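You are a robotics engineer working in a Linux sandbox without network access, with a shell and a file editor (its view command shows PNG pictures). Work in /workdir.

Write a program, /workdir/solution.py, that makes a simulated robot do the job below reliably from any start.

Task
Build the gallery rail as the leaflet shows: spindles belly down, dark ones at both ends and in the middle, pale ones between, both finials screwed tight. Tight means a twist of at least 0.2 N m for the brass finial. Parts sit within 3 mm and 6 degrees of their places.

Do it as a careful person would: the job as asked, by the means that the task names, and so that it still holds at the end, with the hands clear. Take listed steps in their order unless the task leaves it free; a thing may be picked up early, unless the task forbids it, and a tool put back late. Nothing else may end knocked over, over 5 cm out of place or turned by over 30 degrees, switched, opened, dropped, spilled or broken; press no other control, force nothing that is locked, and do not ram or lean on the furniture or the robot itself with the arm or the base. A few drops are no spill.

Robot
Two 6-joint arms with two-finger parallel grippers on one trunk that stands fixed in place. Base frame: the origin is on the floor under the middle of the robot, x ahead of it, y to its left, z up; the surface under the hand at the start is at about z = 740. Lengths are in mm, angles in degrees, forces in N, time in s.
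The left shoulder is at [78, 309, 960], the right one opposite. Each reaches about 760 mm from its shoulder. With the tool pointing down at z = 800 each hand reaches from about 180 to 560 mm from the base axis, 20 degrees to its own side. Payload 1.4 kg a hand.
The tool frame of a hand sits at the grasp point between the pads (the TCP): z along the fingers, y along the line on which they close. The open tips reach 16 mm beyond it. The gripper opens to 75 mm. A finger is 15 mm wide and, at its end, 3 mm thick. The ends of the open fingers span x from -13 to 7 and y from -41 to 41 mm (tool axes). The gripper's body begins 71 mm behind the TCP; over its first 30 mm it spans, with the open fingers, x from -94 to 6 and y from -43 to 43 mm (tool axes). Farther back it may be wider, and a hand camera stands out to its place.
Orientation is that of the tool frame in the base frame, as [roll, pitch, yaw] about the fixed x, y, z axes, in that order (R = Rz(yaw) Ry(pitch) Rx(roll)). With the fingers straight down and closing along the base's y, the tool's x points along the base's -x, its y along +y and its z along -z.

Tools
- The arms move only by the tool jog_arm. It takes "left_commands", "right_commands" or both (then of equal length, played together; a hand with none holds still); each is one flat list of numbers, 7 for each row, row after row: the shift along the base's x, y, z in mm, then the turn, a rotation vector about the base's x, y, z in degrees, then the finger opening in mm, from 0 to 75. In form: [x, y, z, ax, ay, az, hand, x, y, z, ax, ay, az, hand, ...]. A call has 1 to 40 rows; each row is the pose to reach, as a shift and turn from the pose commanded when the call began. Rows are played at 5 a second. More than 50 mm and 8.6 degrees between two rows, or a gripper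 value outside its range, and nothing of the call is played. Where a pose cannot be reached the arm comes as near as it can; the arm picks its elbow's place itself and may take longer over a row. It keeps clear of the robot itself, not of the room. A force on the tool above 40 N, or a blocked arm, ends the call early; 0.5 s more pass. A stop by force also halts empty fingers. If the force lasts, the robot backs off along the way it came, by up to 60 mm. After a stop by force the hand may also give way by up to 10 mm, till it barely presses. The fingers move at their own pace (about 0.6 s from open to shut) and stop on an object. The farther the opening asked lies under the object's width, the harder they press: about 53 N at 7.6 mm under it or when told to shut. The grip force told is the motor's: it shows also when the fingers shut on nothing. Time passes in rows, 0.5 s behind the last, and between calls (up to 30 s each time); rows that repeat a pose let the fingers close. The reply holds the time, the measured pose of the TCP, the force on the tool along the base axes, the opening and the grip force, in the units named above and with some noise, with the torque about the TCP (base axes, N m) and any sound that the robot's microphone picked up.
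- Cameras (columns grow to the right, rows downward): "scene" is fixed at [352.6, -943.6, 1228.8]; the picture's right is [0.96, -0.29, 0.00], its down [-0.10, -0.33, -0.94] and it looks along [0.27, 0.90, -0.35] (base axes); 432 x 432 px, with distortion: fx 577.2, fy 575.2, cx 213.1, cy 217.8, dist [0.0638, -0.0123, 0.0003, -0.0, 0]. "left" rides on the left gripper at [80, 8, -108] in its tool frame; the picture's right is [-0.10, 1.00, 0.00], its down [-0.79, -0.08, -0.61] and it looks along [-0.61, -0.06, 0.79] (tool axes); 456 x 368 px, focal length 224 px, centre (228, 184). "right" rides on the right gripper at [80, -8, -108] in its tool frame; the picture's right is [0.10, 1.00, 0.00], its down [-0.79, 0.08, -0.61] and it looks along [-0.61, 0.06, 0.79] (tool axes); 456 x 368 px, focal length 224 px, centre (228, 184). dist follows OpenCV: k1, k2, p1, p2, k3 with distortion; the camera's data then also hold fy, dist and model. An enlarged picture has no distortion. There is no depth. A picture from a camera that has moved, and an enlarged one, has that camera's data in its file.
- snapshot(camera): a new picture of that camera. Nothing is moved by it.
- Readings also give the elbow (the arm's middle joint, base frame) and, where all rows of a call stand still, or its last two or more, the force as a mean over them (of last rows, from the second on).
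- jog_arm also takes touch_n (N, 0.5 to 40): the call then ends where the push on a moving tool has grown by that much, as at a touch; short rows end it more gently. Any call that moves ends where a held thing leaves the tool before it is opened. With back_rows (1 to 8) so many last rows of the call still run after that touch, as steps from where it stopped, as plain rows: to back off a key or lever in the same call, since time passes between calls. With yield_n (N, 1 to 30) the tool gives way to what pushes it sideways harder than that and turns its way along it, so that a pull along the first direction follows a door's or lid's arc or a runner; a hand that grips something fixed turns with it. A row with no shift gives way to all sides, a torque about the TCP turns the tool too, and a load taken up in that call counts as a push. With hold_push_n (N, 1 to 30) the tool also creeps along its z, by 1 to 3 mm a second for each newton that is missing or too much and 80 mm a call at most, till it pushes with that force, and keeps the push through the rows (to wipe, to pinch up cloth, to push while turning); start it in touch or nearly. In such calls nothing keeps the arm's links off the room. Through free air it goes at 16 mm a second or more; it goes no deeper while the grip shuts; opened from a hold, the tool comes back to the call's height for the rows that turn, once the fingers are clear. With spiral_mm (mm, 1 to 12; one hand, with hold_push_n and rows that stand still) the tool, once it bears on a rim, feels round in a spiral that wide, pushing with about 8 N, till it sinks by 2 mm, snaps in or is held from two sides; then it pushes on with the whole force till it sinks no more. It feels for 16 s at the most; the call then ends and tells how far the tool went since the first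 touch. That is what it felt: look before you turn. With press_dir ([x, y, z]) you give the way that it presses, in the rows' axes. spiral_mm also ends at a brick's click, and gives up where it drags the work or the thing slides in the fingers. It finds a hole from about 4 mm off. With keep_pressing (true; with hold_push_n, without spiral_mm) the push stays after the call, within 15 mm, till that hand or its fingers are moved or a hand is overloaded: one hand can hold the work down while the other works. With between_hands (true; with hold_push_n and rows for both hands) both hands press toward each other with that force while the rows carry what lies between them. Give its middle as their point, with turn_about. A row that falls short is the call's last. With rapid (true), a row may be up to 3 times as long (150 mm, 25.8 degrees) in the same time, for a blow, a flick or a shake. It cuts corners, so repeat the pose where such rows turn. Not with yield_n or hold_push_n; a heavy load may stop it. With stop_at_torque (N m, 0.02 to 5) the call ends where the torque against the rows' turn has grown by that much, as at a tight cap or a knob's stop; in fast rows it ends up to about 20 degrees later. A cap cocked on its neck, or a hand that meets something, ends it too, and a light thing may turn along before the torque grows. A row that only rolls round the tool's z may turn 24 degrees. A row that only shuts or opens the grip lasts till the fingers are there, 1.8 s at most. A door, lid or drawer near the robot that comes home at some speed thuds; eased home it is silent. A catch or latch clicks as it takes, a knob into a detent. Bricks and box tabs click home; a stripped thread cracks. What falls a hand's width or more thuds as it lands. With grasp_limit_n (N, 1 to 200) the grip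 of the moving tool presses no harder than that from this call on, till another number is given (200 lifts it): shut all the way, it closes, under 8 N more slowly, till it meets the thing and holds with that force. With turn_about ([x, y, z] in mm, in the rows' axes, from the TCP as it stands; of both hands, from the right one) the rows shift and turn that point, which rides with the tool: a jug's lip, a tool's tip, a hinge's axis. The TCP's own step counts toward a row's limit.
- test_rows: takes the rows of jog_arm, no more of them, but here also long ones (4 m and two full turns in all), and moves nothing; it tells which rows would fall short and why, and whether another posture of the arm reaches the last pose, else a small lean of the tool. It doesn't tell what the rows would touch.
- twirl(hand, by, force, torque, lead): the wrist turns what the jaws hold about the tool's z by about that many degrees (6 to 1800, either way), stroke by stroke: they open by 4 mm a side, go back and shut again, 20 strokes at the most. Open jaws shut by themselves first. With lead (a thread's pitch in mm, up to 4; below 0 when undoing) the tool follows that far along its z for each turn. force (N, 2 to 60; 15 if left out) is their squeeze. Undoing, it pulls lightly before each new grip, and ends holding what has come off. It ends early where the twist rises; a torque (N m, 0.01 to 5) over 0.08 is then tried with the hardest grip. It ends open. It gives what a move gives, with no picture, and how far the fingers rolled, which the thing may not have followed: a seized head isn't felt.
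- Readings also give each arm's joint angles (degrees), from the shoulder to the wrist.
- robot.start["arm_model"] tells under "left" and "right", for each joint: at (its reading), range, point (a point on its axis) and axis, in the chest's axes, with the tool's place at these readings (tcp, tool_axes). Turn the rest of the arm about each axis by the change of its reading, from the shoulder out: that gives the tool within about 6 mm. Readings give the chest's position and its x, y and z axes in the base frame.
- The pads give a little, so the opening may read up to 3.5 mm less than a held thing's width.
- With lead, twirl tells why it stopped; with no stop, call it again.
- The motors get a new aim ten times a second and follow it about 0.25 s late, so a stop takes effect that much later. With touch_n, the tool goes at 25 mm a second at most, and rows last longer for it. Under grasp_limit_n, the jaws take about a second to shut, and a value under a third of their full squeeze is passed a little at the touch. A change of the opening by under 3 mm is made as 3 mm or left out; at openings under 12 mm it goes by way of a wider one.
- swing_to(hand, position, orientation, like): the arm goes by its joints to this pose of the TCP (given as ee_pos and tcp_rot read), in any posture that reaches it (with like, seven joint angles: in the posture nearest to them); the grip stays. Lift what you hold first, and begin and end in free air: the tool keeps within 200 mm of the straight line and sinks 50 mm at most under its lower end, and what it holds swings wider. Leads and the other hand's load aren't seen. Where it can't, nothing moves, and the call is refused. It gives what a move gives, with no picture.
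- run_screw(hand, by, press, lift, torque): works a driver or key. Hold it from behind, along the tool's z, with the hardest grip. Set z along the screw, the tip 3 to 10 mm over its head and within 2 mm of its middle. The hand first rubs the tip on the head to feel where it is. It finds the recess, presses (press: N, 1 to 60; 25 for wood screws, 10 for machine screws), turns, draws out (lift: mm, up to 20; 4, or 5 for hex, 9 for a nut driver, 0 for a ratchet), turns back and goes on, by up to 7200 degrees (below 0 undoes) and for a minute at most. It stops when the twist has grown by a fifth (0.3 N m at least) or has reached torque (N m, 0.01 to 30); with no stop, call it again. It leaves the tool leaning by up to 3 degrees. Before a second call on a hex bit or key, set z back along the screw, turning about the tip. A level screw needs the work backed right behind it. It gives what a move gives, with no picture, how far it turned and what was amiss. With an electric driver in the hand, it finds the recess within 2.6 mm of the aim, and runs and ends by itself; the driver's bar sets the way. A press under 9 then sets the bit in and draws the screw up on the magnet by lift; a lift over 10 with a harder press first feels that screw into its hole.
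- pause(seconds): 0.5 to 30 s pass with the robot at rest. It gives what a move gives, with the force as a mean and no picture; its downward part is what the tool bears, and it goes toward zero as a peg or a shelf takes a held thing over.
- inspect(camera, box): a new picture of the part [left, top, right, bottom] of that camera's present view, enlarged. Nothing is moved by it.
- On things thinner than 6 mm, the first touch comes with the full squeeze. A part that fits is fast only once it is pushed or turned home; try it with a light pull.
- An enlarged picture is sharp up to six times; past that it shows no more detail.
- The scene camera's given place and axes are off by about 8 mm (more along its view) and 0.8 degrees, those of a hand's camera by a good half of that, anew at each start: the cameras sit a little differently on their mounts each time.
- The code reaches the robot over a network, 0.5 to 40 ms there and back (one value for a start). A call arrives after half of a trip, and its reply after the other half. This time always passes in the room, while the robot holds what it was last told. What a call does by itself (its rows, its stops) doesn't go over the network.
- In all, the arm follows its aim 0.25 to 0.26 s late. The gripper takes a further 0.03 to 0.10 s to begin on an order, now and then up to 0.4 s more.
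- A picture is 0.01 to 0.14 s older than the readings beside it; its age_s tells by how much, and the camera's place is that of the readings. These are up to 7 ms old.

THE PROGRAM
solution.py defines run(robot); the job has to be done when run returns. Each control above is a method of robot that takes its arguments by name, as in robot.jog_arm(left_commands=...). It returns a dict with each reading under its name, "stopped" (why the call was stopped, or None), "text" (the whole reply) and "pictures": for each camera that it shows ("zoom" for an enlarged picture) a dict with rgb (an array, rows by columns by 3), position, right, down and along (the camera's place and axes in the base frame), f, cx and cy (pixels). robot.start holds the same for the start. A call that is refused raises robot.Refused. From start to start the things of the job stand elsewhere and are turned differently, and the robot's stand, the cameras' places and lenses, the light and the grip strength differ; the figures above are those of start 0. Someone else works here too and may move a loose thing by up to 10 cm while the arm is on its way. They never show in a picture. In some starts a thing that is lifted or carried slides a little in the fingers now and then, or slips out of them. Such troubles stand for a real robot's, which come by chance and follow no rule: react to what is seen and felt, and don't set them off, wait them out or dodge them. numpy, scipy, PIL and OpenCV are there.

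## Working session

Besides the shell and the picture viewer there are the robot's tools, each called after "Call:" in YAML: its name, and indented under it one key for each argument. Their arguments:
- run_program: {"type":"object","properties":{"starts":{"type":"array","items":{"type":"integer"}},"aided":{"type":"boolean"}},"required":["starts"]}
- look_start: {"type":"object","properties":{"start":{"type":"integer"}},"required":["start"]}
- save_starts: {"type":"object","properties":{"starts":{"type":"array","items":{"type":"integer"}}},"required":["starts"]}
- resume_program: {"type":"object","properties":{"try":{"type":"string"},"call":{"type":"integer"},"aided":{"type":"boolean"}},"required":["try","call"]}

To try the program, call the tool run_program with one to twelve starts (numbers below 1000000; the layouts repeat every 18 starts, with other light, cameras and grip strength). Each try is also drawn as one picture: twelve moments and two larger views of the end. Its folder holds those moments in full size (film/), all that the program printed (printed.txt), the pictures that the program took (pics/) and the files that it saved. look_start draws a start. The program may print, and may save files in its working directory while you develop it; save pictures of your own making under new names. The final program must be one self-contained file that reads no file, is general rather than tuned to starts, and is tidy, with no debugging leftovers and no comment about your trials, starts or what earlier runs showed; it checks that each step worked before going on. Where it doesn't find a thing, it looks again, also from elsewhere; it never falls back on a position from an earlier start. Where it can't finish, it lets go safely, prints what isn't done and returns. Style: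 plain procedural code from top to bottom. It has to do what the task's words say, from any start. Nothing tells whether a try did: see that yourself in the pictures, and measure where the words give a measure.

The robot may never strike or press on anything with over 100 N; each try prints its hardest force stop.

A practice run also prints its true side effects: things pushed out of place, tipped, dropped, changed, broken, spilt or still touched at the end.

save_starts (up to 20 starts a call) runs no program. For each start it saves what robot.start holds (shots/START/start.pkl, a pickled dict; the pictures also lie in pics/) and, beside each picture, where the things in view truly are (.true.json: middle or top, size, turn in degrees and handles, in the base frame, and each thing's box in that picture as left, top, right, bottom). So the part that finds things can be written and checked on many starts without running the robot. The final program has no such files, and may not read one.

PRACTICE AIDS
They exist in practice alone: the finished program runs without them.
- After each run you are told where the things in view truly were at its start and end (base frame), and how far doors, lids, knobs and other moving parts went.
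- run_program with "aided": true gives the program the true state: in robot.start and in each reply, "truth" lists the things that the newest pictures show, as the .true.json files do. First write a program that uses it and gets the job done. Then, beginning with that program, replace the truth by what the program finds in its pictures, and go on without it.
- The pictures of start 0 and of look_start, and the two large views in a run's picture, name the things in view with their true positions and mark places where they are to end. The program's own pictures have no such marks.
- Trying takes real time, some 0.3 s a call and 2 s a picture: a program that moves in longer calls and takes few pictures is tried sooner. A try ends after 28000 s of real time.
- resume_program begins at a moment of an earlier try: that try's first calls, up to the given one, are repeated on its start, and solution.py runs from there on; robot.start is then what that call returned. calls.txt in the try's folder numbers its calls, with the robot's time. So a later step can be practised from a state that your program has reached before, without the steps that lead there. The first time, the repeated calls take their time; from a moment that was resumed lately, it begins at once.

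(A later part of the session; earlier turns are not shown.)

```bash
cd /workdir && cat src/50_find.py
```

```text
# ---------------------------------------------------------------- finding the parts

def length_of(kind):
    return PROFILE[kind][-1][0]


def radius_of(kind):
    return max(radius for _, radius in PROFILE[kind])


def along_axis(pose, heights):
    return pose[0] + np.multiply.outer(heights, pose[1][:, 2])


def middle_of(thing):
    kind = thing["kind"]
    return along_axis(thing["pose"], length_of(kind) / 2 if kind in PROFILE else BOARD[kind][2])


def upright(pose):
    return pose[1][2, 2] > 0.9


def standing(point):
    return np.array(point, float), np.eye(3)


def lying(kind, middle, angle):
    """The pose of a turned part that lies on the table with its middle at (x, y) and its top toward a heading."""
    rotation = yawed(angle) @ turn([0, 90, 0])
    return np.array([*middle[:2], TABLE + radius_of(kind)]) - rotation[:, 2] * length_of(kind) / 2, rotation


def new_thing(job, kind, colour, pose=None, on=None, seat=None):
    """A thing is 'seen' while its pose is known, moves with what it is 'on', and has a 'seat' once it is built in."""
    job["things"].append({"kind": kind, "colour": colour, "pose": pose, "seen": pose is not None, "on": on, "seat": seat,
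                          "turns": 0.0, "tight": False})
    return job["things"][-1]


def open_seats(job, kind):
    return [seat for seat in SEATS if seat[0] == kind and all(thing["seat"] != seat for thing in job["things"])]


def seat_pose(job, seat):
    return compose(job["bottom"]["pose"], standing([seat[2], 0, seat[3]]))


def at_end(job, kind, side):
    """The rod, post or finial that is built in at one end, if any."""
    return next((thing for thing in job["things"] if thing["seat"] and thing["seat"][0] == kind and side * thing["seat"][2] > 0), None)


def set_pose(job, thing, pose):
    for other in job["things"]:
        if other["on"] is thing:
            other["pose"] = compose(pose, compose(inverse(thing["pose"]), other["pose"]))
    thing.update(pose=pose, seen=True)


def solids(job, *but):
    """(kind, pose) of all that is known to be on the table, save some things."""
    return [(thing["kind"], thing["pose"]) for thing in job["things"]
            if thing["seen"] and (thing["on"] or thing)["seen"] and not any(thing is other for other in but)]


def convex_pieces(kind, pose, grow=0.0):
    """Sets of points whose convex hulls make up a part, grown by some mm."""
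    if kind in BOARD:
        length, width, height = BOARD[kind]
        pieces = np.array([list(itertools.product((-1, 1), (-1, 1), (0, 1)))]) * [length / 2 + grow, width / 2 + grow, height + grow]
    else:
        angles = np.linspace(0, 2 * np.pi, 16, endpoint=False)
        rings = np.array([np.c_[(r + grow) * np.cos(angles), (r + grow) * np.sin(angles), np.full(16, h)] for h, r in PROFILE[kind]])
        rings[[0, -1], :, 2] += [[-grow], [grow]]
        pieces = np.concatenate([rings[:-1], rings[1:]], axis=1)
    return pose[0] + pieces @ pose[1].T


def silhouette(view, parts, grow=0.0):
    """1 where the picture shows one of the parts, given as (kind, pose)."""
    mask = np.zeros(view["rgb"].shape[:2], np.uint8)
    for kind, pose in parts:
        pixels, depth = project(view, convex_pieces(kind, pose, grow))
        if depth.max() > 20 and (pixels.max((0, 1)) > 0).all() and (pixels.min((0, 1)) < mask.shape[::-1]).all():
            for piece in np.clip(pixels * 8, -1e5, 1e5).round().astype(np.int32):
                cv2.fillConvexPoly(mask, cv2.convexHull(piece), 1, shift=3)
    return mask


def unclaimed(view, known):
    """1 where the picture shows neither the gripper nor one of the known things."""
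    return free_mask(view) * (1 - silhouette(view, known, 2.5))


def colour_plans(views, colour, heights, known):
    """Plans of the table at some heights: in what share of the views each cell has the colour."""
    cells = np.vstack([np.dstack([*PLAN, np.full(PLAN[0].shape, TABLE + height)]) for height in heights]).astype(np.float32)
    hits, counts = 0, 0.3
    for view in views:
        mask = unclaimed(view, known)
        pixels, depth = project(view, cells)
        both = cv2.remap(np.dstack([colour_map(view, colour) * mask, mask]), pixels.astype(np.float32), None, cv2.INTER_LINEAR)
        weight = (depth > 40) * np.minimum(1, (350 / depth) ** 2)
        hits, counts = hits + both[..., 0] * weight, counts + both[..., 1] * weight
    return np.split((hits / counts).astype(np.float32), len(heights))


def patch_score(plan, length, width, angle):
    """How well a rectangle of the colour, with little of it round about, fits at each cell of a plan."""
    reach = np.arange(-int(length / 2 / CELL) - 5, int(length / 2 / CELL) + 6) * CELL
    x, y = np.meshgrid(reach, reach, indexing="ij")
    along, across = np.abs(np.tensordot(yawed(-angle)[:2, :2], [x, y], 1))
    outside = np.maximum(along - length / 2, across - width / 2)
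    inner, ring = outside < -1, (outside > 6) & (outside < 13)
    return cv2.filter2D(plan, -1, (inner / inner.sum() - 0.7 * ring / ring.sum()).astype(np.float32))


def peaks(scores, angles, count, apart):
    """The best places (x, y) and angles in score plans, one for each angle; they lie apart by (along, across) at least."""
    best, found = np.max(scores, axis=0), []
    while len(found) < count and best.max() > 0.2:
        i, j = np.unravel_index(best.argmax(), best.shape)
        place, angle = PLAN[:, i, j], angles[np.argmax([score[i, j] for score in scores])]
        along, across = np.abs(np.tensordot(yawed(-angle)[:2, :2], PLAN - place[:, None, None], 1))
        best[(along < apart[0]) & (across < apart[1])] = 0
        found.append((place, angle))
    return found


def guess_poses(views, kind, colour, known, count):
    """Poses on the table at which the colours suggest a thing of this kind; each guess is a list of rivals."""
    angles = np.arange(0, 180, 4.0 if kind in BOARD else 10.0)
    if kind in BOARD:
        length, width, height = BOARD[kind]
        plan, = colour_plans(views, colour, [height], known)
        scores = [patch_score(plan, length, width, angle) for angle in angles]
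        return [[board_pose([*place, angle])] for place, angle in peaks(scores, angles, count, (0.8 * length, width))]
    length, width = length_of(kind), 1.7 * radius_of(kind)
    plans = colour_plans(views, colour, [radius_of(kind), 0.45 * length, 0.8 * length], known)
    on_end = peaks([np.mean([patch_score(plan, width, width, 0) for plan in plans], axis=0)], [0], count, (22, 22))
    on_side = peaks([patch_score(plans[0], length, width, angle) for angle in angles], angles, count, (25, 20))
    turns = (0, 180) if length > 2 * width else range(0, 360, 45)
    return ([[standing([*place, TABLE])] for place, _ in on_end]
            + [[lying(kind, place, angle + more) for more in turns] for place, angle in on_side])


def best_views(views, kind, pose, known, count):
    """The few views that show most of a thing, the nearer the better."""
    points = along_axis(pose, np.linspace(0, length_of(kind), 5)) if kind in PROFILE else on_board(kind, pose, np.linspace(-0.45, 0.45, 7) * BOARD[kind][0])
    merits = []
    for view in views:
        pixels, depth = project(view, points)
        seen = (sample(free_mask(view), pixels) > 0.9) & (depth > 40)
        for other, other_pose in in_the_way([view], points, known) if seen.any() else ():
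            seen &= ~hidden_by(other, other_pose, points, view["camera"][0])
        merits.append((seen * view["f"] / depth).mean() * seen.mean())
    return [views[i] for i in np.argsort(merits)[::-1][:count] if merits[i] > 0]


def in_the_way(views, points, known, margin=20):
    """Those of the known things, save the thin rods, that may hide some of the points."""
    paths = np.vstack([(points[:, None] + np.arange(6, 200, 4)[:, None] * unit(view["camera"][0] - points)[:, None]).reshape(-1, 3)
                       for view in views])
    return [(kind, pose) for kind, pose in known if kind != "rod" and distance_to(kind, pose, paths).min() < margin]


def distance_to(kind, pose, points):
    """Roughly how far points lie outside a part."""
    local = (points - pose[0]) @ pose[1]
    if kind in BOARD:
        half = np.array(BOARD[kind]) / 2
        beyond = np.abs(local - half * UP) - half
    else:
        heights, radii = np.array(PROFILE[kind], float).T
        radius = np.interp(local[..., 2], heights + 1e-6 * np.arange(len(heights)), radii)
        beyond = np.stack([np.hypot(local[..., 0], local[..., 1]) - radius, np.abs(local[..., 2] - heights[-1] / 2) - heights[-1] / 2], -1)
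    return np.linalg.norm(np.maximum(beyond, 0), axis=-1) + np.minimum(beyond.max(-1), 0)


def core_points(kind, pose):
    """Points inside a turned part's outline, or on a board's top, for telling its colour."""
    if kind in PROFILE:
        return along_axis(pose, np.linspace(0.2, 0.85, 9) * length_of(kind))
    length, width, _ = BOARD[kind]
    return on_board(kind, pose, *(a.ravel() for a in np.meshgrid(np.linspace(-0.47, 0.47, 15) * length, [-0.35 * width, 0.35 * width])))


def colour_match(view, kind, colour, pose, known):
    """How well (0 to 1) the colour fills a thing's silhouette and ends at it."""
    inside, around = silhouette(view, [(kind, pose)]), silhouette(view, [(kind, pose)], 5)
    doubtful = [(other, other_pose) for other, other_pose in known if colour != "brass" or other == "finial"]
    front = silhouette(view, in_the_way([view], core_points(kind, pose), known, 4), 1.5)
    weight = free_mask(view) * (1 - front) * np.maximum(inside, around * (1 - silhouette(view, doubtful, 2)))
    found = colour_map(view, colour)
    return (weight * inside * found).sum() / ((weight * np.maximum(inside, found)).sum() + 1e-6)


def fit_resting(views, kind, colour, pose, known, search, turning=0):
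    """Fits a thing that may have slid and turned on what it rests on. Gives its pose and how well (0 to 1) it fits."""
    fits = []
    freedoms = [slide(way, 2 + search, search) for way in np.eye(3)[:2]]
    if kind in BOARD or not upright(pose):
        freedoms.append(swivel(UP, core_points(kind, pose).mean(0), 2 + turning, turning))
    for view in best_views(views, kind, pose, known, 3):
        others = in_the_way([view], core_points(kind, pose), known)
        fitted, share, found = fit_outline([view], kind, pose, freedoms, others)
        fits.append((fitted, np.sqrt(share) * min(1, found / 30) * colour_match(view, kind, colour, fitted, known)))
        if fits[0][1] < 0.15:
            break
    if not fits:
        return pose, 0
    return max(fits[:2], key=lambda fit: fit[1])[0], np.mean([fit for _, fit in fits])


def find_things(views, kind, colour, known, count, former, riders):
    """The poses of up to count things of a kind on the table, apart from the known ones, best first.

    Their former poses are tried too. Riders are what stands on such a thing, as (kind, pose in its frame).
    """
    def tried(pose, search, turning):
        return fit_resting(views, kind, colour, pose, known + [(rider, compose(pose, own)) for rider, own in riders], search, turning)

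    # A board that has slid lengthwise still fits its former pose fairly well.
    fits = [(pose, fit * (0.8 if kind in BOARD else 1.1)) for pose, fit in (tried(pose, 4, 2) for pose in former)]
    for rivals in guess_poses(views, kind, colour, known, count + 2):
        turning = 5 if kind in BOARD else 24 if len(rivals) > 2 else 10
        fits.append(max((tried(pose, 6, turning) for pose in rivals), key=lambda fit: fit[1]))
    found = []
    for pose, fit in sorted(fits, key=lambda fit: -fit[1]):
        core = core_points(kind, pose)
        if fit > GOOD_FIT and all(distance_to(*other, core).min() > 2 for other in known + [(kind, p) for p in found]):
            found.append(pose)
    return found[:count]


def slot_pose(kind, pose, along):
    """The pose of a spindle that stands in a board."""
    return standing(on_board(kind, pose, along) - TENON * UP)


def find_in_blocks(job, views, missing):
    """Looks into the blocks' slots for missing spindles of one colour."""
    blocks = [thing for thing in job["things"] if thing["kind"] == "block" and thing["seen"]]
    slots = [(block, slot_pose("block", block["pose"], along)) for block in blocks for along in BLOCK_SLOTS]
    freedoms = [slide(way, 2, 3) for way in np.eye(3)[:2]]
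    for block, pose in slots:
        beside = [("block", block["pose"])] + [("spindle", other) for _, other in slots if other is not pose]
        shown = best_views(views, "spindle", pose, beside, 4) if missing else []
        colours = [colour_at([view], missing[0]["colour"], along_axis(pose, np.arange(35, 80, 5)))[0].mean() for view in shown]
        if shown and np.median(colours) > 0.5:
            others = in_the_way(shown, core_points("spindle", pose), beside)
            if np.median([fit_outline([view], "spindle", pose, freedoms, others)[1] for view in shown]) > GOOD_FIT:
                missing.pop().update(pose=pose, seen=True, on=block)


def find_in_seats(job, views, missing):
    """Looks whether missing parts of one kind and colour already stand where they belong."""
    for seat in open_seats(job, missing[0]["kind"]) if missing and job["bottom"]["seen"] else ():
        pose = seat_pose(job, seat)
        if missing and seat[1] == missing[0]["colour"] and fit_resting(views, *seat[:2], pose, solids(job), 2)[1] > GOOD_FIT:
            missing.pop().update(pose=pose, seen=True, on=job["bottom"], seat=seat)


def survey(job, views):
    """Finds all loose things anew in the views."""
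    for thing in job["things"]:
        if thing["on"] and not thing["seat"]:
            thing.update(seen=False, on=None)
    for kind, colour, _ in KIT:
        group = [thing for thing in job["things"] if (thing["kind"], thing["colour"]) == (kind, colour)
                 and not thing["seat"] and thing is not job["carried"]]
        former = [thing["pose"] for thing in group if thing["seen"]]
        riders = [(thing["kind"], compose(inverse(thing["on"]["pose"]), thing["pose"]))
                  for thing in job["things"] if thing["seat"] and kind == "bottom"]
        for thing in group:
            thing["seen"] = False
        if kind == "spindle":
            find_in_blocks(job, views, list(group))
        if kind in PROFILE:
            find_in_seats(job, views, [thing for thing in group if not thing["seen"]])
        missing = [thing for thing in group if not thing["seen"]]
        if missing:
            for thing, pose in zip(missing, find_things(views, kind, colour, solids(job), len(missing), former, riders)):
                set_pose(job, thing, pose)
```

```bash
cd /workdir && cat src/60_plan.py src/75_top.py
```

```text
# ---------------------------------------------------------------- choosing a grip

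def cloud(parts):
    """Balls (x, y, z, radius) that stand for the parts, given as (kind, pose)."""
    balls = [np.zeros((0, 4))]
    for kind, pose in parts:
        if kind in BOARD:
            length, width, _ = BOARD[kind]
            along, across = np.meshgrid(np.linspace(-0.5, 0.5, int(length / 6)) * length, np.linspace(-0.5, 0.5, 5) * width)
            balls.append(np.c_[on_board(kind, pose, along.ravel(), across.ravel()), np.zeros(along.size)])
        else:
            heights = np.arange(0.4 * radius_of(kind), length_of(kind) - 2, 3)
            balls.append(np.c_[along_axis(pose, heights), np.interp(heights, *np.transpose(PROFILE[kind]))])
    return np.vstack(balls)


def hand_corners(tool):
    boxes = [list(itertools.product(*box.T)) for box in HAND_BOXES]
    return tool[0] + np.vstack(boxes) @ tool[1].T


def finger_points(tool, opening):
    return tool[0] + np.vstack([finger_corners(opening, side) for side in (-1, 1)]) @ tool[1].T


def clearance(tool, opening, balls):
    """How far the hand keeps from the balls, and its body from the table."""
    local = (balls[:, :3] - tool[0]) @ tool[1]
    x, y, z = local.T
    heights, thick, reach = np.array(FINGER[::-1]).T
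    half = np.interp(z, heights, thick) / 2
    beyond = [np.c_[np.maximum(x - 7, -np.interp(z, heights, reach) - x), np.abs(np.abs(y) - opening / 2 - half) - half,
                    np.maximum(z - 16, heights[0] - z)]]
    beyond += [np.maximum(low - local, local - high) for low, high in HAND_BOXES]
    nearest = (np.linalg.norm(np.maximum(beyond, 0), axis=2) - balls[:, 3]).min(initial=50)
    return min(nearest, hand_corners(tool)[:, 2].min() - TABLE)


def above(tool, load=None):
    """The pose raised till the hand and its load, given as (kind, pose in the tool), are over all things."""
    points = [hand_corners(tool), finger_points(tool, 40)]
    if load:
        points.append(convex_pieces(load[0], compose(tool, load[1])).reshape(-1, 3))
    return shifted(tool, max(0, CLEAR - np.vstack(points)[:, 2].min()) * UP)


def pitch_of(tool):
    return np.degrees(np.arctan2(-tool[1][2, 0], -tool[1][2, 2]))


def approach(tool, load=None):
    """Where the way down to a grip begins; a hand that leans far forward comes in at a slant."""
    return shifted(above(tool, load), -3.5 * max(0, pitch_of(tool) - 45) * np.cross(tool[1][:, 1], UP))


def pose_cost(job, hand, tool, top, opening, balls):
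    """How awkward a tool pose is, with the way down to it from top; infinite if it can't be had."""
    arm = job["arm"][hand]
    if np.linalg.norm((tool[0] - 130 * tool[1][:, 2] - arm["points"][0])[:2]) > 660:
        return np.inf
    if tool[1][2, 2] > -0.2 or hand_corners(tool)[:, 2].min() < TABLE + 1.5:
        return np.inf
    slanted = np.linalg.norm((top[0] - tool[0])[:2]) > 3
    free = min(clearance(shifted(tool, t * (top[0] - tool[0])), opening, balls) for t in np.arange(0, 0.9 if slanted else 0.1, 0.2))
    if free < 1.5:
        return np.inf
    q, room = joints_for(arm, tool)
    if room > 2:
        room = min(room, joints_for(arm, top, q)[1])
    if room <= 2:
        return np.inf
    # A nearly straight elbow makes the arm wander.
    tight = max(0, 12 - free) ** 2 + max(0, 12 - room) ** 2 + max(0, 72 - q[2]) ** 2 / 6
    return tight / 8 + abs(pitch_of(tool) - 15) / 10 + abs(q[5]) / 45 + abs(q[4] - 90) / 30


def opening_for(kind):
    return 2 * GRIP_RADIUS[kind] + 14


def grips(kind, pose):
    """The tool poses that grip a turned part, each with the part's pose in the tool."""
    axis = pose[1][:, 2]
    if upright(pose):
        rotations = [tool_rotation(yaw, pitch) for yaw in range(-120, 121, 15) for pitch in (0, 15, 25, 35, 43, 50, 57, 63, 67)]
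    else:
        rotations = [tool_rotation(heading(way * axis), pitch) for way in (1, -1) for pitch in range(-45, 56, 5)]
    for rotation in rotations:
        tool = along_axis(pose, GRIP_AT[kind]), rotation
        tool = shifted(tool, max(0, TABLE + 3 - finger_points(tool, 0)[:, 2].min()) * UP)
        across = unit(np.cross(rotation[:, 1], axis))
        yield tool, compose(inverse(tool), (pose[0], np.c_[across, np.cross(axis, across), axis]))


def spins(point):
    """The poses of a turned part that stands at a point."""
    return [(np.array(point, float), yawed(yaw)) for yaw in range(-180, 180, 15)]


def best_goal(job, hand, load, goals, balls, start):
    """The least awkward of some poses for a hand's load, and how awkward it is."""
    ends = [compose(goal, inverse(load[1])) for goal in goals]
    costs = [pose_cost(job, hand, end, above(end, load), opening_for(load[0]), balls) + np.linalg.norm(end[0] - start) / 300
             for end in ends]
    return goals[int(np.argmin(costs))], min(costs)


def best_grip(job, thing, goals, pose=None):
    """The least awkward way to take a part, from its own pose or another, to one of some poses, or None."""
    kind = thing["kind"]
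    balls, plans = cloud(solids(job, thing)), []
    for hand in HANDS:
        ends = {}
        for tool, held in grips(kind, pose or thing["pose"]):
            key = tuple(np.round(np.r_[held[0], 20 * held[1][:, 2]]))
            if key in ends and ends[key][1] == np.inf:
                continue
            cost = pose_cost(job, hand, tool, approach(tool, (kind, held)), opening_for(kind), balls)
            if cost < np.inf and key not in ends:
                ends[key] = best_goal(job, hand, (kind, held), goals, balls, tool[0])
            if cost < np.inf and ends[key][1] < np.inf:
                plans.append({"cost": cost + ends[key][1], "at goal": ends[key][1], "goal": ends[key][0],
                              "hand": hand, "tool": tool, "held": held})
    return min(plans, key=lambda plan: plan["cost"], default=None)


def free_spots(job, thing, reserved=()):
    """The best open places for setting a part down: one for each hand, and one that both reach."""
    balls, spots = cloud(solids(job, thing) + list(reserved)), []
    for hands in (["left"], ["right"], HANDS):
        places = np.array(list(itertools.product(range(235, 440, 15), range(-520, 521, 20), [TABLE])))
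        free = np.linalg.norm(places[:, None, :2] - balls[:, :2], axis=2).min(1)
        reach = np.max([np.linalg.norm((places - job["arm"][hand]["points"][0])[:, :2], axis=1) for hand in hands], axis=0)
        spots.append(places[np.argmin(np.maximum(0, 110 - free) + 0.4 * np.abs(reach - 310))])
    return spots


def step_aside(job, thing, goals=None, reserved=()):
    """A plan that stands a part on an open place, or else lays it there, so that it can go on to one of the goals; or None."""
    kind, spots = thing["kind"], free_spots(job, thing, reserved)
    on_end = [spins(spot) for spot in spots if kind != "spindle"]
    on_side = [[lying(kind, spot, angle)] for spot in spots for angle in range(0, 360, 30)]
    for rests in (on_end, on_side):
        plans = []
        for plan in filter(None, (best_grip(job, thing, poses) for poses in rests)):
            onward = best_grip(job, thing, goals[::2], plan["goal"]) if goals else {"cost": abs(plan["goal"][0][1] - thing["pose"][0][1]) / 100}
            if onward:
                plans.append((plan["cost"] + 2 * onward["cost"], plan))
        if plans:
            return min(plans, key=lambda option: option[0])[1]
    return None


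def rail_path(job):
    """Poses for drawing the bottom rail near, between the blocks. It shoves the top rail before it and then backs off."""
    pose, paths = job["bottom"]["pose"], []
    blocks = cloud([(kind, place) for kind, place in solids(job) if kind == "block"])[:, :3]
    start = np.r_[pose[0][:2], heading(pose[1][:, 0])]
    nearest = WORK_X - RAILS_APART + (BOARD["bottom"][1] + BOARD["top"][1]) / 2
    for y in range(-150, 151, 10):
        path = [board_pose(place) for place in (*np.linspace(start, [nearest, y, 90], 7)[1:], [WORK_X, y, 90])]
        free = min(distance_to("bottom", step, blocks).min(initial=100) for step in path)
        paths.append((10 * max(0, 35 - free) + abs(y), path))
    return min(paths, key=lambda option: option[0])[1]


def handle_grip(job, hand, handle, path):
    """The best tool pose for gripping a rod or its post, and for following the bottom rail along a path."""
    kind, rail = handle["kind"], job["bottom"]["pose"]
    fixed = cloud(solids(job, job["top"], job["bottom"], *(thing for thing in job["things"] if thing["on"] is job["bottom"])))
    options = []
    for tool, _ in grips(kind, handle["pose"]):
        cost = pose_cost(job, hand, tool, approach(tool), opening_for(kind), cloud(solids(job, handle)))
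        for pose in (compose(step, compose(inverse(rail), tool)) for step in path if cost < np.inf):
            cost += pose_cost(job, hand, pose, pose, opening_for(kind), fixed) / 3
        options.append((cost, tool))
    cost, tool = min(options, key=lambda option: option[0])
    if cost == np.inf:
        raise Trouble("the bottom rail can't be drawn near")
    return tool


def watch_pose(job, hand, point, working):
    """A pose from which a hand's camera sees a point from the side, while the other tool is at a working pose."""
    arm, other = job["arm"][hand], job["arm"][OTHER[hand]]
    joints = forward(other, joints_for(other, working)[0])[1]
    busy = np.vstack([hand_corners(working), working[0], np.linspace(joints[2], joints[4], 6)])
    facing = unit((point - compose(working, other["mount"])[0]) * [1, 1, 0])
    sights, options = point + np.outer([1, 12, 30, 50], UP), []
    for way, distance, slope in itertools.product((25, 40, 55, 70, 85, 100), (280, 340, 420), (0.55, 0.8)):
        rotation = tool_rotation(-SIDE[hand] * way, 65 - np.degrees(np.arctan(slope)))
        forth = yawed(-SIDE[hand] * way)[:, 0]
        eye = point + distance * (slope * UP - forth)
        tool = eye - rotation @ arm["mount"][0], rotation
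        apart = np.linalg.norm(np.vstack([hand_corners(tool), tool[0]])[:, None] - busy, axis=2).min()
        if apart > 110 and above(tool)[0][2] < tool[0][2] + 1 and joints_for(arm, tool)[1] > 5:
            hidden = sum(hidden_by(kind, pose, sights, eye).sum() for kind, pose in solids(job) if kind != "rod")
            options.append((hidden + 4 * (forth @ facing) ** 2 + abs(way - 60) / 40 + distance / 300 + slope + 100 / apart, tool))
    if not options:
        raise Trouble(f"the {hand} hand has no place to watch from")
    return min(options, key=lambda option: option[0])[1]


# ---------------------------------------------------------------- the top rail

def end_grip(job, hand, poses):
    """The best pose, in the top rail's frame, for a tool that holds it across near one end through some poses."""
    balls, options = cloud(solids(job, job["top"])), []
    for along, pitch in itertools.product(range(150, 200, 10), range(0, 41, 5)):
        grip = np.array([SIDE[hand] * along, 0, 0.0]), tool_rotation(90 + SIDE[hand] * 90, pitch)
        grip = shifted(grip, (3 - finger_points(grip, 0)[:, 2].min()) * UP)
        tools = [compose(pose, grip) for pose in poses]
        view = dict(job["arm"][hand], camera=compose(grip, true_mount(job["arm"][hand])))
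        row = project(view, np.array([SIDE[hand] * (ROD_AT + 14), 0, -45]))[0][1]
        cost = sum(pose_cost(job, hand, tool, shifted(tool, 45 * UP), opening_for("top"), balls) for tool in tools)
        options.append((cost + max(0, 16 - row) + row / 30, grip))
    cost, grip = min(options, key=lambda option: option[0])
    if cost == np.inf:
        raise Trouble("the top rail can't be gripped where it is")
    return grip


def carry_top(job, pose, step):
    travel(job, {hand: compose(pose, inverse(held)) for hand, (_, held) in job["load"].items()}, step)


def take_top(job, seat):
    """Grips the top rail with both hands and lifts it over the gallery's height."""
    top = job["top"]
    job["opening"].update(dict.fromkeys(HANDS, opening_for("top")))
    grips = {hand: end_grip(job, hand, [top["pose"], seat]) for hand in HANDS}
    fly(job, {hand: approach(compose(top["pose"], grips[hand])) for hand in HANDS})
    locate_rail(job, top, 22)
    travel(job, {hand: shifted(compose(top["pose"], grips[hand]), 22 * UP) for hand in HANDS}, 15)
    seen = locate_rail(job, top, 4)
    creep(job, {hand: (ZERO, placed(seen[hand], grips[hand][0])) for hand in HANDS}, 1, 1.2)
    set_fingers(job, dict.fromkeys(HANDS, 0))
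    if any(abs(gap(job, hand) + 2 - BOARD["top"][1]) > 4 for hand in HANDS):
        raise Trouble("the top rail was missed")
    job["load"].update({hand: ("top", compose(inverse(here(job, hand)), seen[hand])) for hand in HANDS})
    job["carried"], top["seen"] = top, False
    carry_top(job, shifted(top["pose"], (CLEAR + 8 - TABLE) * UP), 12)


def lay_top(job):
    """Lays the top rail back where it was taken from."""
    top = job["top"]
    travel(job, {hand: shifted(here(job, hand), max(0, CLEAR + 20 - here(job, hand)[0][2]) * UP) for hand in job["load"]}, 8)
    for height in (CLEAR - TABLE, 15):
        carry_top(job, shifted(top["pose"], height * UP), 10)
    creep(job, {hand: (ZERO, compose(top["pose"], inverse(held))[0]) for hand, (_, held) in job["load"].items()}, 1, 5, 15)
    top["seen"] = True
    let_go(job, dict.fromkeys(HANDS, opening_for("top")))


def sight_end(job, hand):
    """Looks at the held rail's end and at the rod beside it. Gives the aim that brings the rail's hole onto the rod."""
    hole, rod = SIDE[hand] * ROD_AT * np.eye(3)[0], at_end(job, "rod", SIDE[hand])["pose"]
    rail = compose(here(job, hand), job["load"][hand][1])
    view = look_at(job, hand, np.array([placed(rail, hole), placed(rail, 0.8 * hole), along_axis(rod, 75)]), 24)
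    lengthwise, across, _ = rail[1].T
    freedoms = [slide(lengthwise, 8, 14), slide(across, 3, 3), slide(UP, 1), swivel(across, view["tool"][0], 0.5),
                swivel(UP, view["tool"][0], 0.5)]
    rail, share, _ = fit_outline([view], "top", rail, freedoms)
    if share < GOOD_FIT:
        raise Trouble(f"the top rail in the {hand} hand can't be made out")
    job["load"][hand] = "top", compose(inverse(view["tool"]), rail)
    rod, share, _ = fit_outline([view], "stem", rod, [slide(way, 6, 8) for way in np.eye(3)[:2]], [("top", rail)])
    if share < GOOD_FIT:
        raise Trouble("the rods aren't where they were")
    return placed(job["load"][hand][1], hole), along_axis(rod, length_of("rod"))


def fit_top(job):
    """Sets the top rail on the rods and the spindles, and presses it home."""
    seat, = open_seats(job, "top")
    pose, depth = seat_pose(job, seat), seat[4]
    take_top(job, pose)
    for _ in range(4):
        carry_top(job, shifted(pose, (depth + 16) * UP + 45 * pose[1][:, 1]), 10)
        aims = {hand: sight_end(job, hand) for hand in HANDS}
        carry_top(job, shifted(pose, (depth + 14) * UP), 8)
        if creep(job, aims, -6, 0.6) and creep(job, {hand: (point, place - depth * UP) for hand, (point, place) in aims.items()}, 1.5, 5, 3):
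            nudge(job, dict.fromkeys(HANDS, -10 * UP))
            job["top"].update(pose=pose, seen=True, on=job["bottom"], seat=seat)
            return let_go(job, dict.fromkeys(HANDS, opening_for("top")))
        ease_up(job, HANDS, depth)
    raise Trouble("the top rail doesn't go on")
```

```bash
cd /workdir && cat src/70_skills.py
```

```text
# ---------------------------------------------------------------- taking and setting down

def sag(job, hand):
    """How far the tool is above its command; this grows when it bears on something."""
    return read_pose(job, hand)[0][2] - job["command"][hand][0][2]


def misses_of(job, aims):
    """How far the tools are from their aims, each given as (a point in the tool, the place where it belongs)."""
    misses = {hand: placed(here(job, hand), point) - place for hand, (point, place) in aims.items()}
    if len(aims) == len(job["load"]) == 2:
        # Hands that hold one rail can't work off different misses along it.
        along = unit(aims["left"][1] - aims["right"][1])
        excess = along * ((misses["left"] - misses["right"]) @ along) / 2
        misses = {hand: misses[hand] - SIDE[hand] * excess for hand in HANDS}
    return misses


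def steer(job, misses, rises):
    """One step that works off some of the tools' sideways misses."""
    play(job, {hand: [shifted(job["command"][hand], np.r_[np.clip(-0.7 * miss[:2], -2.5, 2.5), rises[hand]])]
               for hand, miss in misses.items()})
    check_loads(job)


def wiggle(job, hands, radius):
    circles = [radius * yawed(angle)[:, 0] for angle in range(0, 720, 60)] + [ZERO]
    play(job, {hand: [shifted(job["command"][hand], shift) for shift in circles] for hand in hands})


def creep(job, aims, end, tolerance, slack=0):
    """Lowers the tools step by step, steering them over their aims, till they are end mm above them.

    The joints stick and lag, so each step goes by the readings. What comes to rest more than slack mm early
    has caught on an edge, and is wiggled. Tells whether the tools got there.
    """
    radii = [1.5, 2, 2.5, 3, 4]
    for _ in range(50):
        misses = misses_of(job, aims)
        aligned = all(np.linalg.norm(miss[:2]) < tolerance or miss[2] < -2 for miss in misses.values())
        resting = {hand: sag(job, hand) > 9 for hand in aims}
        short = [hand for hand, miss in misses.items() if miss[2] > end + slack * resting[hand]]
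        if aligned and not short:
            return True
        if any(resting[hand] for hand in short):
            if not radii:
                return False
            wiggle(job, aims, radii.pop(0))
            misses = misses_of(job, aims)
        heights = {hand: miss[2] - max(end, 0) for hand, miss in misses.items()}
        steer(job, misses, {hand: -np.clip(0.6 * height - 1.2, 1.2, 7) * (hand in short and (aligned or height > 4) and sag(job, hand) < 11)
                            for hand, height in heights.items()})
    return False


def ease_up(job, hands, height):
    """Raises the tools straight up, step by step."""
    aims = {hand: (ZERO, here(job, hand)[0]) for hand in hands}
    for _ in range(int(height / 2) + 6):
        misses = misses_of(job, aims)
        if all(miss[2] > height for miss in misses.values()):
            return
        steer(job, misses, dict.fromkeys(hands, 4))


def nudge(job, shifts, step=3):
    """Shifts the hands' commands, whatever the tools then do."""
    return play(job, line(job, job["command"], {hand: shifted(job["command"][hand], shift) for hand, shift in shifts.items()}, step))


def ends_of(kind, pose):
    return along_axis(pose, np.array([0, length_of(kind)]))


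def look_again(job, hand, thing, search):
    """Fits a loose part anew from close by."""
    kind = thing["kind"]
    view = look_at(job, hand, ends_of(kind, thing["pose"]), radius_of(kind) + search + 6)
    pose, fit = fit_resting([view], kind, thing["colour"], thing["pose"], solids(job, thing), search, 2 * search)
    if fit < GOOD_FIT:
        thing.update(seen=False, seat=None)
        raise Trouble(f"a {kind} isn't where it was")
    if thing["on"] and not thing["seat"]:
        set_pose(job, thing["on"], shifted(thing["on"]["pose"], pose[0] - thing["pose"][0]))
    thing["pose"] = pose


def make_way(job, hand, point):
    """Parks the other hand if it is near where a hand has to go."""
    if SIDE[hand] * (point[1] - here(job, OTHER[hand])[0][1]) < 300:
        park(job, [OTHER[hand]])


def first_sight(job, hand, thing, tool):
    """The highest pose on the way down to a grip from which the hand's camera sees the whole part."""
    arm, top = job["arm"][hand], approach(tool)
    for share in np.linspace(1, 0.3, 8):
        pose = shifted(tool, share * (top[0] - tool[0]))
        if project(dict(arm, camera=compose(pose, true_mount(arm))), ends_of(thing["kind"], thing["pose"]))[0][:, 1].min() > 25:
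            break
    return pose


def take(job, thing, plan):
    """Grips a part as planned, and lifts it clear."""
    kind, hand, tool = thing["kind"], plan["hand"], plan["tool"]
    on_part = compose(inverse(thing["pose"]), tool)
    job["opening"][hand] = opening_for(kind)
    make_way(job, hand, tool[0])
    fly(job, {hand: approach(tool)})
    travel(job, {hand: first_sight(job, hand, thing, tool)}, 15)
    look_again(job, hand, thing, 9)
    travel(job, {hand: shifted(compose(thing["pose"], on_part), 10 * UP)}, 15)
    look_again(job, hand, thing, 3)
    tool = compose(thing["pose"], on_part)
    creep(job, {hand: (ZERO, tool[0])}, 2, 1.2)
    set_fingers(job, {hand: 0})
    if abs(gap(job, hand) + 2 - 2 * GRIP_RADIUS[kind]) > 5:
        set_fingers(job, {hand: opening_for(kind)})
        raise Trouble(f"the {hand} hand missed a {kind}")
    grip = compose(inverse(here(job, hand)), (thing["pose"][0], tool[1] @ plan["held"][1]))
    job["load"][hand] = kind, (grip[0] * [1, 0, 1], grip[1])
    job["carried"] = thing
    thing.update(seen=False, on=None)
    ease_up(job, [hand], TENON if kind == "spindle" else 3)
    travel(job, {hand: approach(tool, job["load"][hand])}, 15)


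def relax(job, hands):
    """Takes the strain out of the arms, so that they don't jump when the fingers open."""
    play(job, {hand: [read_pose(job, hand)] for hand in hands})


def let_go(job, openings):
    """Opens the fingers and takes them up clear."""
    job.update(load={}, carried=None)
    relax(job, openings)
    set_fingers(job, openings)
    travel(job, {hand: approach(here(job, hand)) for hand in openings}, 12)


def fit_load(job, hand, views):
    """Fits the held part, which may have slid along its length or swung between the pads."""
    kind, held = job["load"][hand]
    tool = views[0]["tool"]
    pose, closing = compose(tool, held), tool[1][:, 1]
    axis, across = pose[1][:, 2], np.cross(pose[1][:, 2], closing)
    for search in (4, 14):
        freedoms = [slide(axis, search, search), slide(closing, 2, 1), slide(across, 3, 3),
                    swivel(closing, tool[0], search, 1.5 * search - 4), swivel(across, tool[0], 1)]
        fitted, share, _ = fit_outline(views, kind, pose, freedoms)
        if share > 0.5:
            job["load"][hand] = kind, compose(inverse(tool), fitted)
            return
    raise Trouble(f"the {kind} in the {hand} hand can't be made out")


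def set_down(job, hand, goal):
    """Sets the carried part on the table."""
    kind, held = job["load"][hand]
    make_way(job, hand, goal[0])
    fly(job, {hand: above(compose(goal, inverse(held)), (kind, held))})
    travel(job, {hand: compose(shifted(goal, 15 * UP), inverse(held))}, 15)
    creep(job, {hand: (held[0], goal[0])}, 1.5, 5, 15)
    nudge(job, {hand: -4 * UP})
    job["carried"].update(pose=(np.r_[placed(here(job, hand), held[0])[:2], goal[0][2]], goal[1]), seen=True)
    let_go(job, {hand: opening_for(kind)})


def put_away(job):
    """Puts the carried part on an open place: on its end if it can stand, else as flat as the grip allows."""
    (hand, load), = job["load"].items()
    kind, balls, spots = load[0], cloud(solids(job)), free_spots(job, job["carried"])
    for tilt in (0, 90, 70, 50, 30, 10)[kind == "spindle":]:
        lift = radius_of(kind) * np.sin(np.radians(tilt)) * UP
        goals = [(spot + lift, yawed(angle) @ turn([0, way * tilt, 0])) for spot in spots for angle in range(0, 360, 20) for way in (1, -1)]
        goal, cost = best_goal(job, hand, load, goals, balls, here(job, hand)[0])
        if cost < np.inf:
            return set_down(job, hand, goal)
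    raise Trouble(f"there is no place to put a {kind} down")


def bring(job, thing, goals):
    """Gets a part in hand with a grip that suits one of the goals, setting it down in between as needed. Gives hand and goal."""
    if thing is job["carried"]:
        (hand, load), = job["load"].items()
        goal, cost = best_goal(job, hand, load, goals, cloud(solids(job)), here(job, hand)[0])
        if cost < np.inf:
            return hand, goal
        put_away(job)
    for regrips in range(3):
        plan = best_grip(job, thing, goals)
        aside = None if plan and (regrips or plan["at goal"] < 9) else step_aside(job, thing, goals)
        if aside:
            take(job, thing, aside)
            set_down(job, aside["hand"], aside["goal"])
        elif plan:
            take(job, thing, plan)
            return plan["hand"], plan["goal"]
        else:
            break
    thing["seen"] = False
    raise Trouble(f"a {thing['kind']} can't be gripped where it is")


# ---------------------------------------------------------------- drawing the rails near

def look_round(job, lean):
    """Looks over the table with both hands and finds all loose things anew."""
    views = []
    for hand in HANDS:
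        make_way(job, hand, ZERO)
        job["opening"][hand] = 0
        for spot in ROUND:
            fly(job, {hand: lookout(hand, np.add(spot, [0, 0, 0, lean, 0]))})
            views += look_wide(job, hand)
            for view in views[-2:] if hand in job["load"] else ():
                kind, held = job["load"][hand]
                view["free"] = free_mask(view) * (1 - silhouette(view, [(kind, compose(view["tool"], held))], 4))
    survey(job, views)


def look_at_rail(job, hand, rail, search):
    """Fits a rail anew from close by. Its holes repeat, so the end of one that lies bare has to be where the wood ends."""
    kind = rail["kind"]
    near = on_board(kind, rail["pose"], SIDE[hand] * 180)
    view = look_at(job, hand, on_board(kind, rail["pose"], SIDE[hand] * np.array([100, 245])), 40)
    freedoms = [slide(way, search, search) for way in np.eye(3)[:2]] + [swivel(UP, near, 0.5)]
    pose, share, found = fit_outline([view], kind, rail["pose"], freedoms, in_the_way([view], near[None], solids(job, rail), 90))
    (within, beyond), shown = colour_at([view], "red", on_board(kind, pose, SIDE[hand] * np.array([[228], [262]]), [-8, 0, 8]))
    off_end = (shown[0].all() and within.mean() < 0.3) or (kind == "top" and beyond.mean() > 0.7)
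    if share < GOOD_FIT or found < 30 or (off_end and not rail["seat"]):
        raise Trouble(f"the {kind} rail isn't where it was")
    return pose


def locate_rail(job, rail, search):
    """Fits a rail anew, each hand looking at its own end. Gives its pose as each hand sees it."""
    poses = {hand: look_at_rail(job, hand, rail, search) for hand in HANDS}
    left, right = (on_board(rail["kind"], poses[hand], SIDE[hand] * 180) for hand in HANDS)
    set_pose(job, rail, board_pose(np.r_[(left + right)[:2] / 2, heading(left - right)]))
    return poses


def draw_near(job):
    """Clears the way and draws both rails toward the robot, holding the bottom one by its rods."""
    bottom, top = job["bottom"], job["top"]
    path = rail_path(job)
    shoved = board_pose([WORK_X - RAILS_APART, top["pose"][0][1], 90])
    swept = [("bottom", pose) for pose in [bottom["pose"]] + path]
    swept += [("top", (place, pose[1])) for pose in (top["pose"], shoved) for place in np.linspace(top["pose"][0], shoved[0], 6)]
    for thing in job["things"]:
        loose = thing["kind"] in PROFILE and thing["seen"] and not thing["on"]
        if loose and min(distance_to(*place, ends_of(thing["kind"], thing["pose"])).min() for place in swept) < 30:
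            plan = step_aside(job, thing, reserved=swept)
            if plan is None:
                raise Trouble(f"a {thing['kind']} can't be taken out of the rails' way")
            take(job, thing, plan)
            set_down(job, plan["hand"], plan["goal"])
    handles = {hand: at_end(job, "post", SIDE[hand]) or at_end(job, "rod", SIDE[hand]) for hand in HANDS}
    tools = {hand: handle_grip(job, hand, handles[hand], path) for hand in HANDS}
    openings = {hand: opening_for(handles[hand]["kind"]) + 6 for hand in HANDS}
    job["opening"].update(openings)
    fly(job, {hand: approach(tools[hand]) for hand in HANDS})
    on_rail = {hand: compose(inverse(bottom["pose"]), tools[hand]) for hand in HANDS}
    tools = {hand: compose(pose, on_rail[hand]) for hand, pose in locate_rail(job, bottom, 7).items()}
    travel(job, {hand: shifted(tools[hand], 10 * UP) for hand in HANDS}, 15)
    creep(job, {hand: (ZERO, tools[hand][0]) for hand in HANDS}, 3, 1.5)
    set_fingers(job, dict.fromkeys(HANDS, 0))
    if any(gap(job, hand) < 2 for hand in HANDS):
        raise Trouble("the bottom rail's rods were missed")
    on_rail = {hand: compose(inverse(bottom["pose"]), here(job, hand)) for hand in HANDS}
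    for pose in path:
        travel(job, {hand: compose(pose, on_rail[hand]) for hand in HANDS}, 10)
    set_pose(job, bottom, path[-1])
    set_pose(job, top, shoved if top["pose"][0][0] > shoved[0][0] else top["pose"])
    let_go(job, openings)
    locate_rail(job, bottom, 10)


# ---------------------------------------------------------------- setting parts in

def across_view(view, point, spread, search):
    """The two freedoms of shifting that a view can tell at a point."""
    ray = unit(point - view["camera"][0])
    sideways = unit(np.cross(ray, UP))
    return [slide(sideways, 4, search), slide(np.cross(sideways, ray), spread, search)]


def sight(job, hand, host, mouth):
    """Looks with both hands at the held part and at the rail or rod that takes it. Gives the point where it enters."""
    kind, held = job["load"][hand]
    part = kind, compose(here(job, hand), held)
    points = np.vstack([ends_of(*part), mouth - 10 * UP])
    views = [look_at(job, hand, points, 30), look_at(job, OTHER[hand], points, 20)]
    pose = host["pose"]
    for view in views:
        others = in_the_way([view], mouth[None], solids(job, host), 130) + [part]
        freedoms = across_view(view, mouth, 0.5, 7) + [swivel(UP, mouth, 0.2)] * (host["kind"] in BOARD)
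        fitted, share, found = fit_outline([view], host["kind"], pose, freedoms, others)
        if share < 0.35 or found < 15:
            raise Trouble(f"the place for a {kind} can't be made out")
        shift = compose(fitted, compose(inverse(pose), standing(mouth)))[0] - mouth
        if view is views[0]:
            pose, mouth = fitted, mouth + shift
        else:
            view.update(camera=shifted(view["camera"], -shift), tool=shifted(view["tool"], -shift),
                        beside=[(views[0]["tool"], views[0]["gap"])])
            del view["free"]
    fit_load(job, hand, views)
    return mouth


def set_in(job, hand, goal, host, depth):
    """Brings the held part over its socket or rod, steers it in and lowers it by depth."""
    kind, entry = job["load"][hand][0], goal[0] + depth * UP
    hover = compose(shifted(goal, (depth + 20) * UP), inverse(job["load"][hand][1]))
    fly(job, {hand: above(hover, job["load"][hand]), OTHER[hand]: watch_pose(job, OTHER[hand], entry, hover)})
    mouth = entry
    for _ in range(4):
        travel(job, {hand: compose((mouth + 20 * UP, goal[1]), inverse(job["load"][hand][1]))}, 15)
        for end, tolerance in ((5, 1.0), (-min(5, depth / 2), 0.6)):
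            mouth = sight(job, hand, host, entry)
            foot = job["load"][hand][1][0]
            entered = creep(job, {hand: (foot, mouth)}, end, tolerance)
        if entered and creep(job, {hand: (foot, mouth - depth * UP)}, 1.5, 5, min(4, depth / 3)):
            nudge(job, {hand: -5 * UP})
            return wiggle(job, [hand], 1.5)
        ease_up(job, [hand], mouth[2] + 3 - placed(here(job, hand), foot)[2])
    raise Trouble(f"a {kind} doesn't go in")


def next_part(job, kind):
    """The loose part to build in next, and its seat: from the left, and spindles from the ends inward."""
    seats = open_seats(job, kind)
    parts = [thing for thing in job["things"] if thing["kind"] == kind and not thing["seat"] and (thing["seen"] or thing is job["carried"])]
    if not parts:
        raise Trouble(f"a {kind} is missing")
    middle = job["bottom"]["pose"][0][1]
    thing = min(parts, key=lambda part: (part is not job["carried"], part["pose"][0][1] < middle,
                                         part["pose"][0][0] if kind == "spindle" else -part["pose"][0][1]))
    side = -1 if thing["pose"][0][1] < middle and (kind == "spindle" or len(parts) == 1) else 1
    return thing, max((seat for seat in seats if seat[1] == thing["colour"]), key=lambda seat: side * seat[2])


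def fit_part(job, kind):
    """Builds in one post, spindle or finial, and looks whether it stands in its seat."""
    thing, seat = next_part(job, kind)
    hand, goal = bring(job, thing, spins(seat_pose(job, seat)[0]))
    host = {"post": at_end(job, "rod", seat[2]), "spindle": job["bottom"], "finial": job["top"]}[kind]
    set_in(job, hand, goal, host, seat[4])
    thing.update(pose=goal, seen=True, turns=0.0)
    let_go(job, {hand: opening_for(kind)})
    views = [look_at(job, looking, ends_of(kind, goal), 25) for looking in HANDS]
    thing["seen"] = max(fit_resting([view], kind, thing["colour"], goal, solids(job, thing), 3)[1] for view in views) > GOOD_FIT
    if not thing["seen"]:
        raise Trouble(f"a {kind} doesn't stand in its seat")
    thing.update(on=job["bottom"], seat=seat)
```

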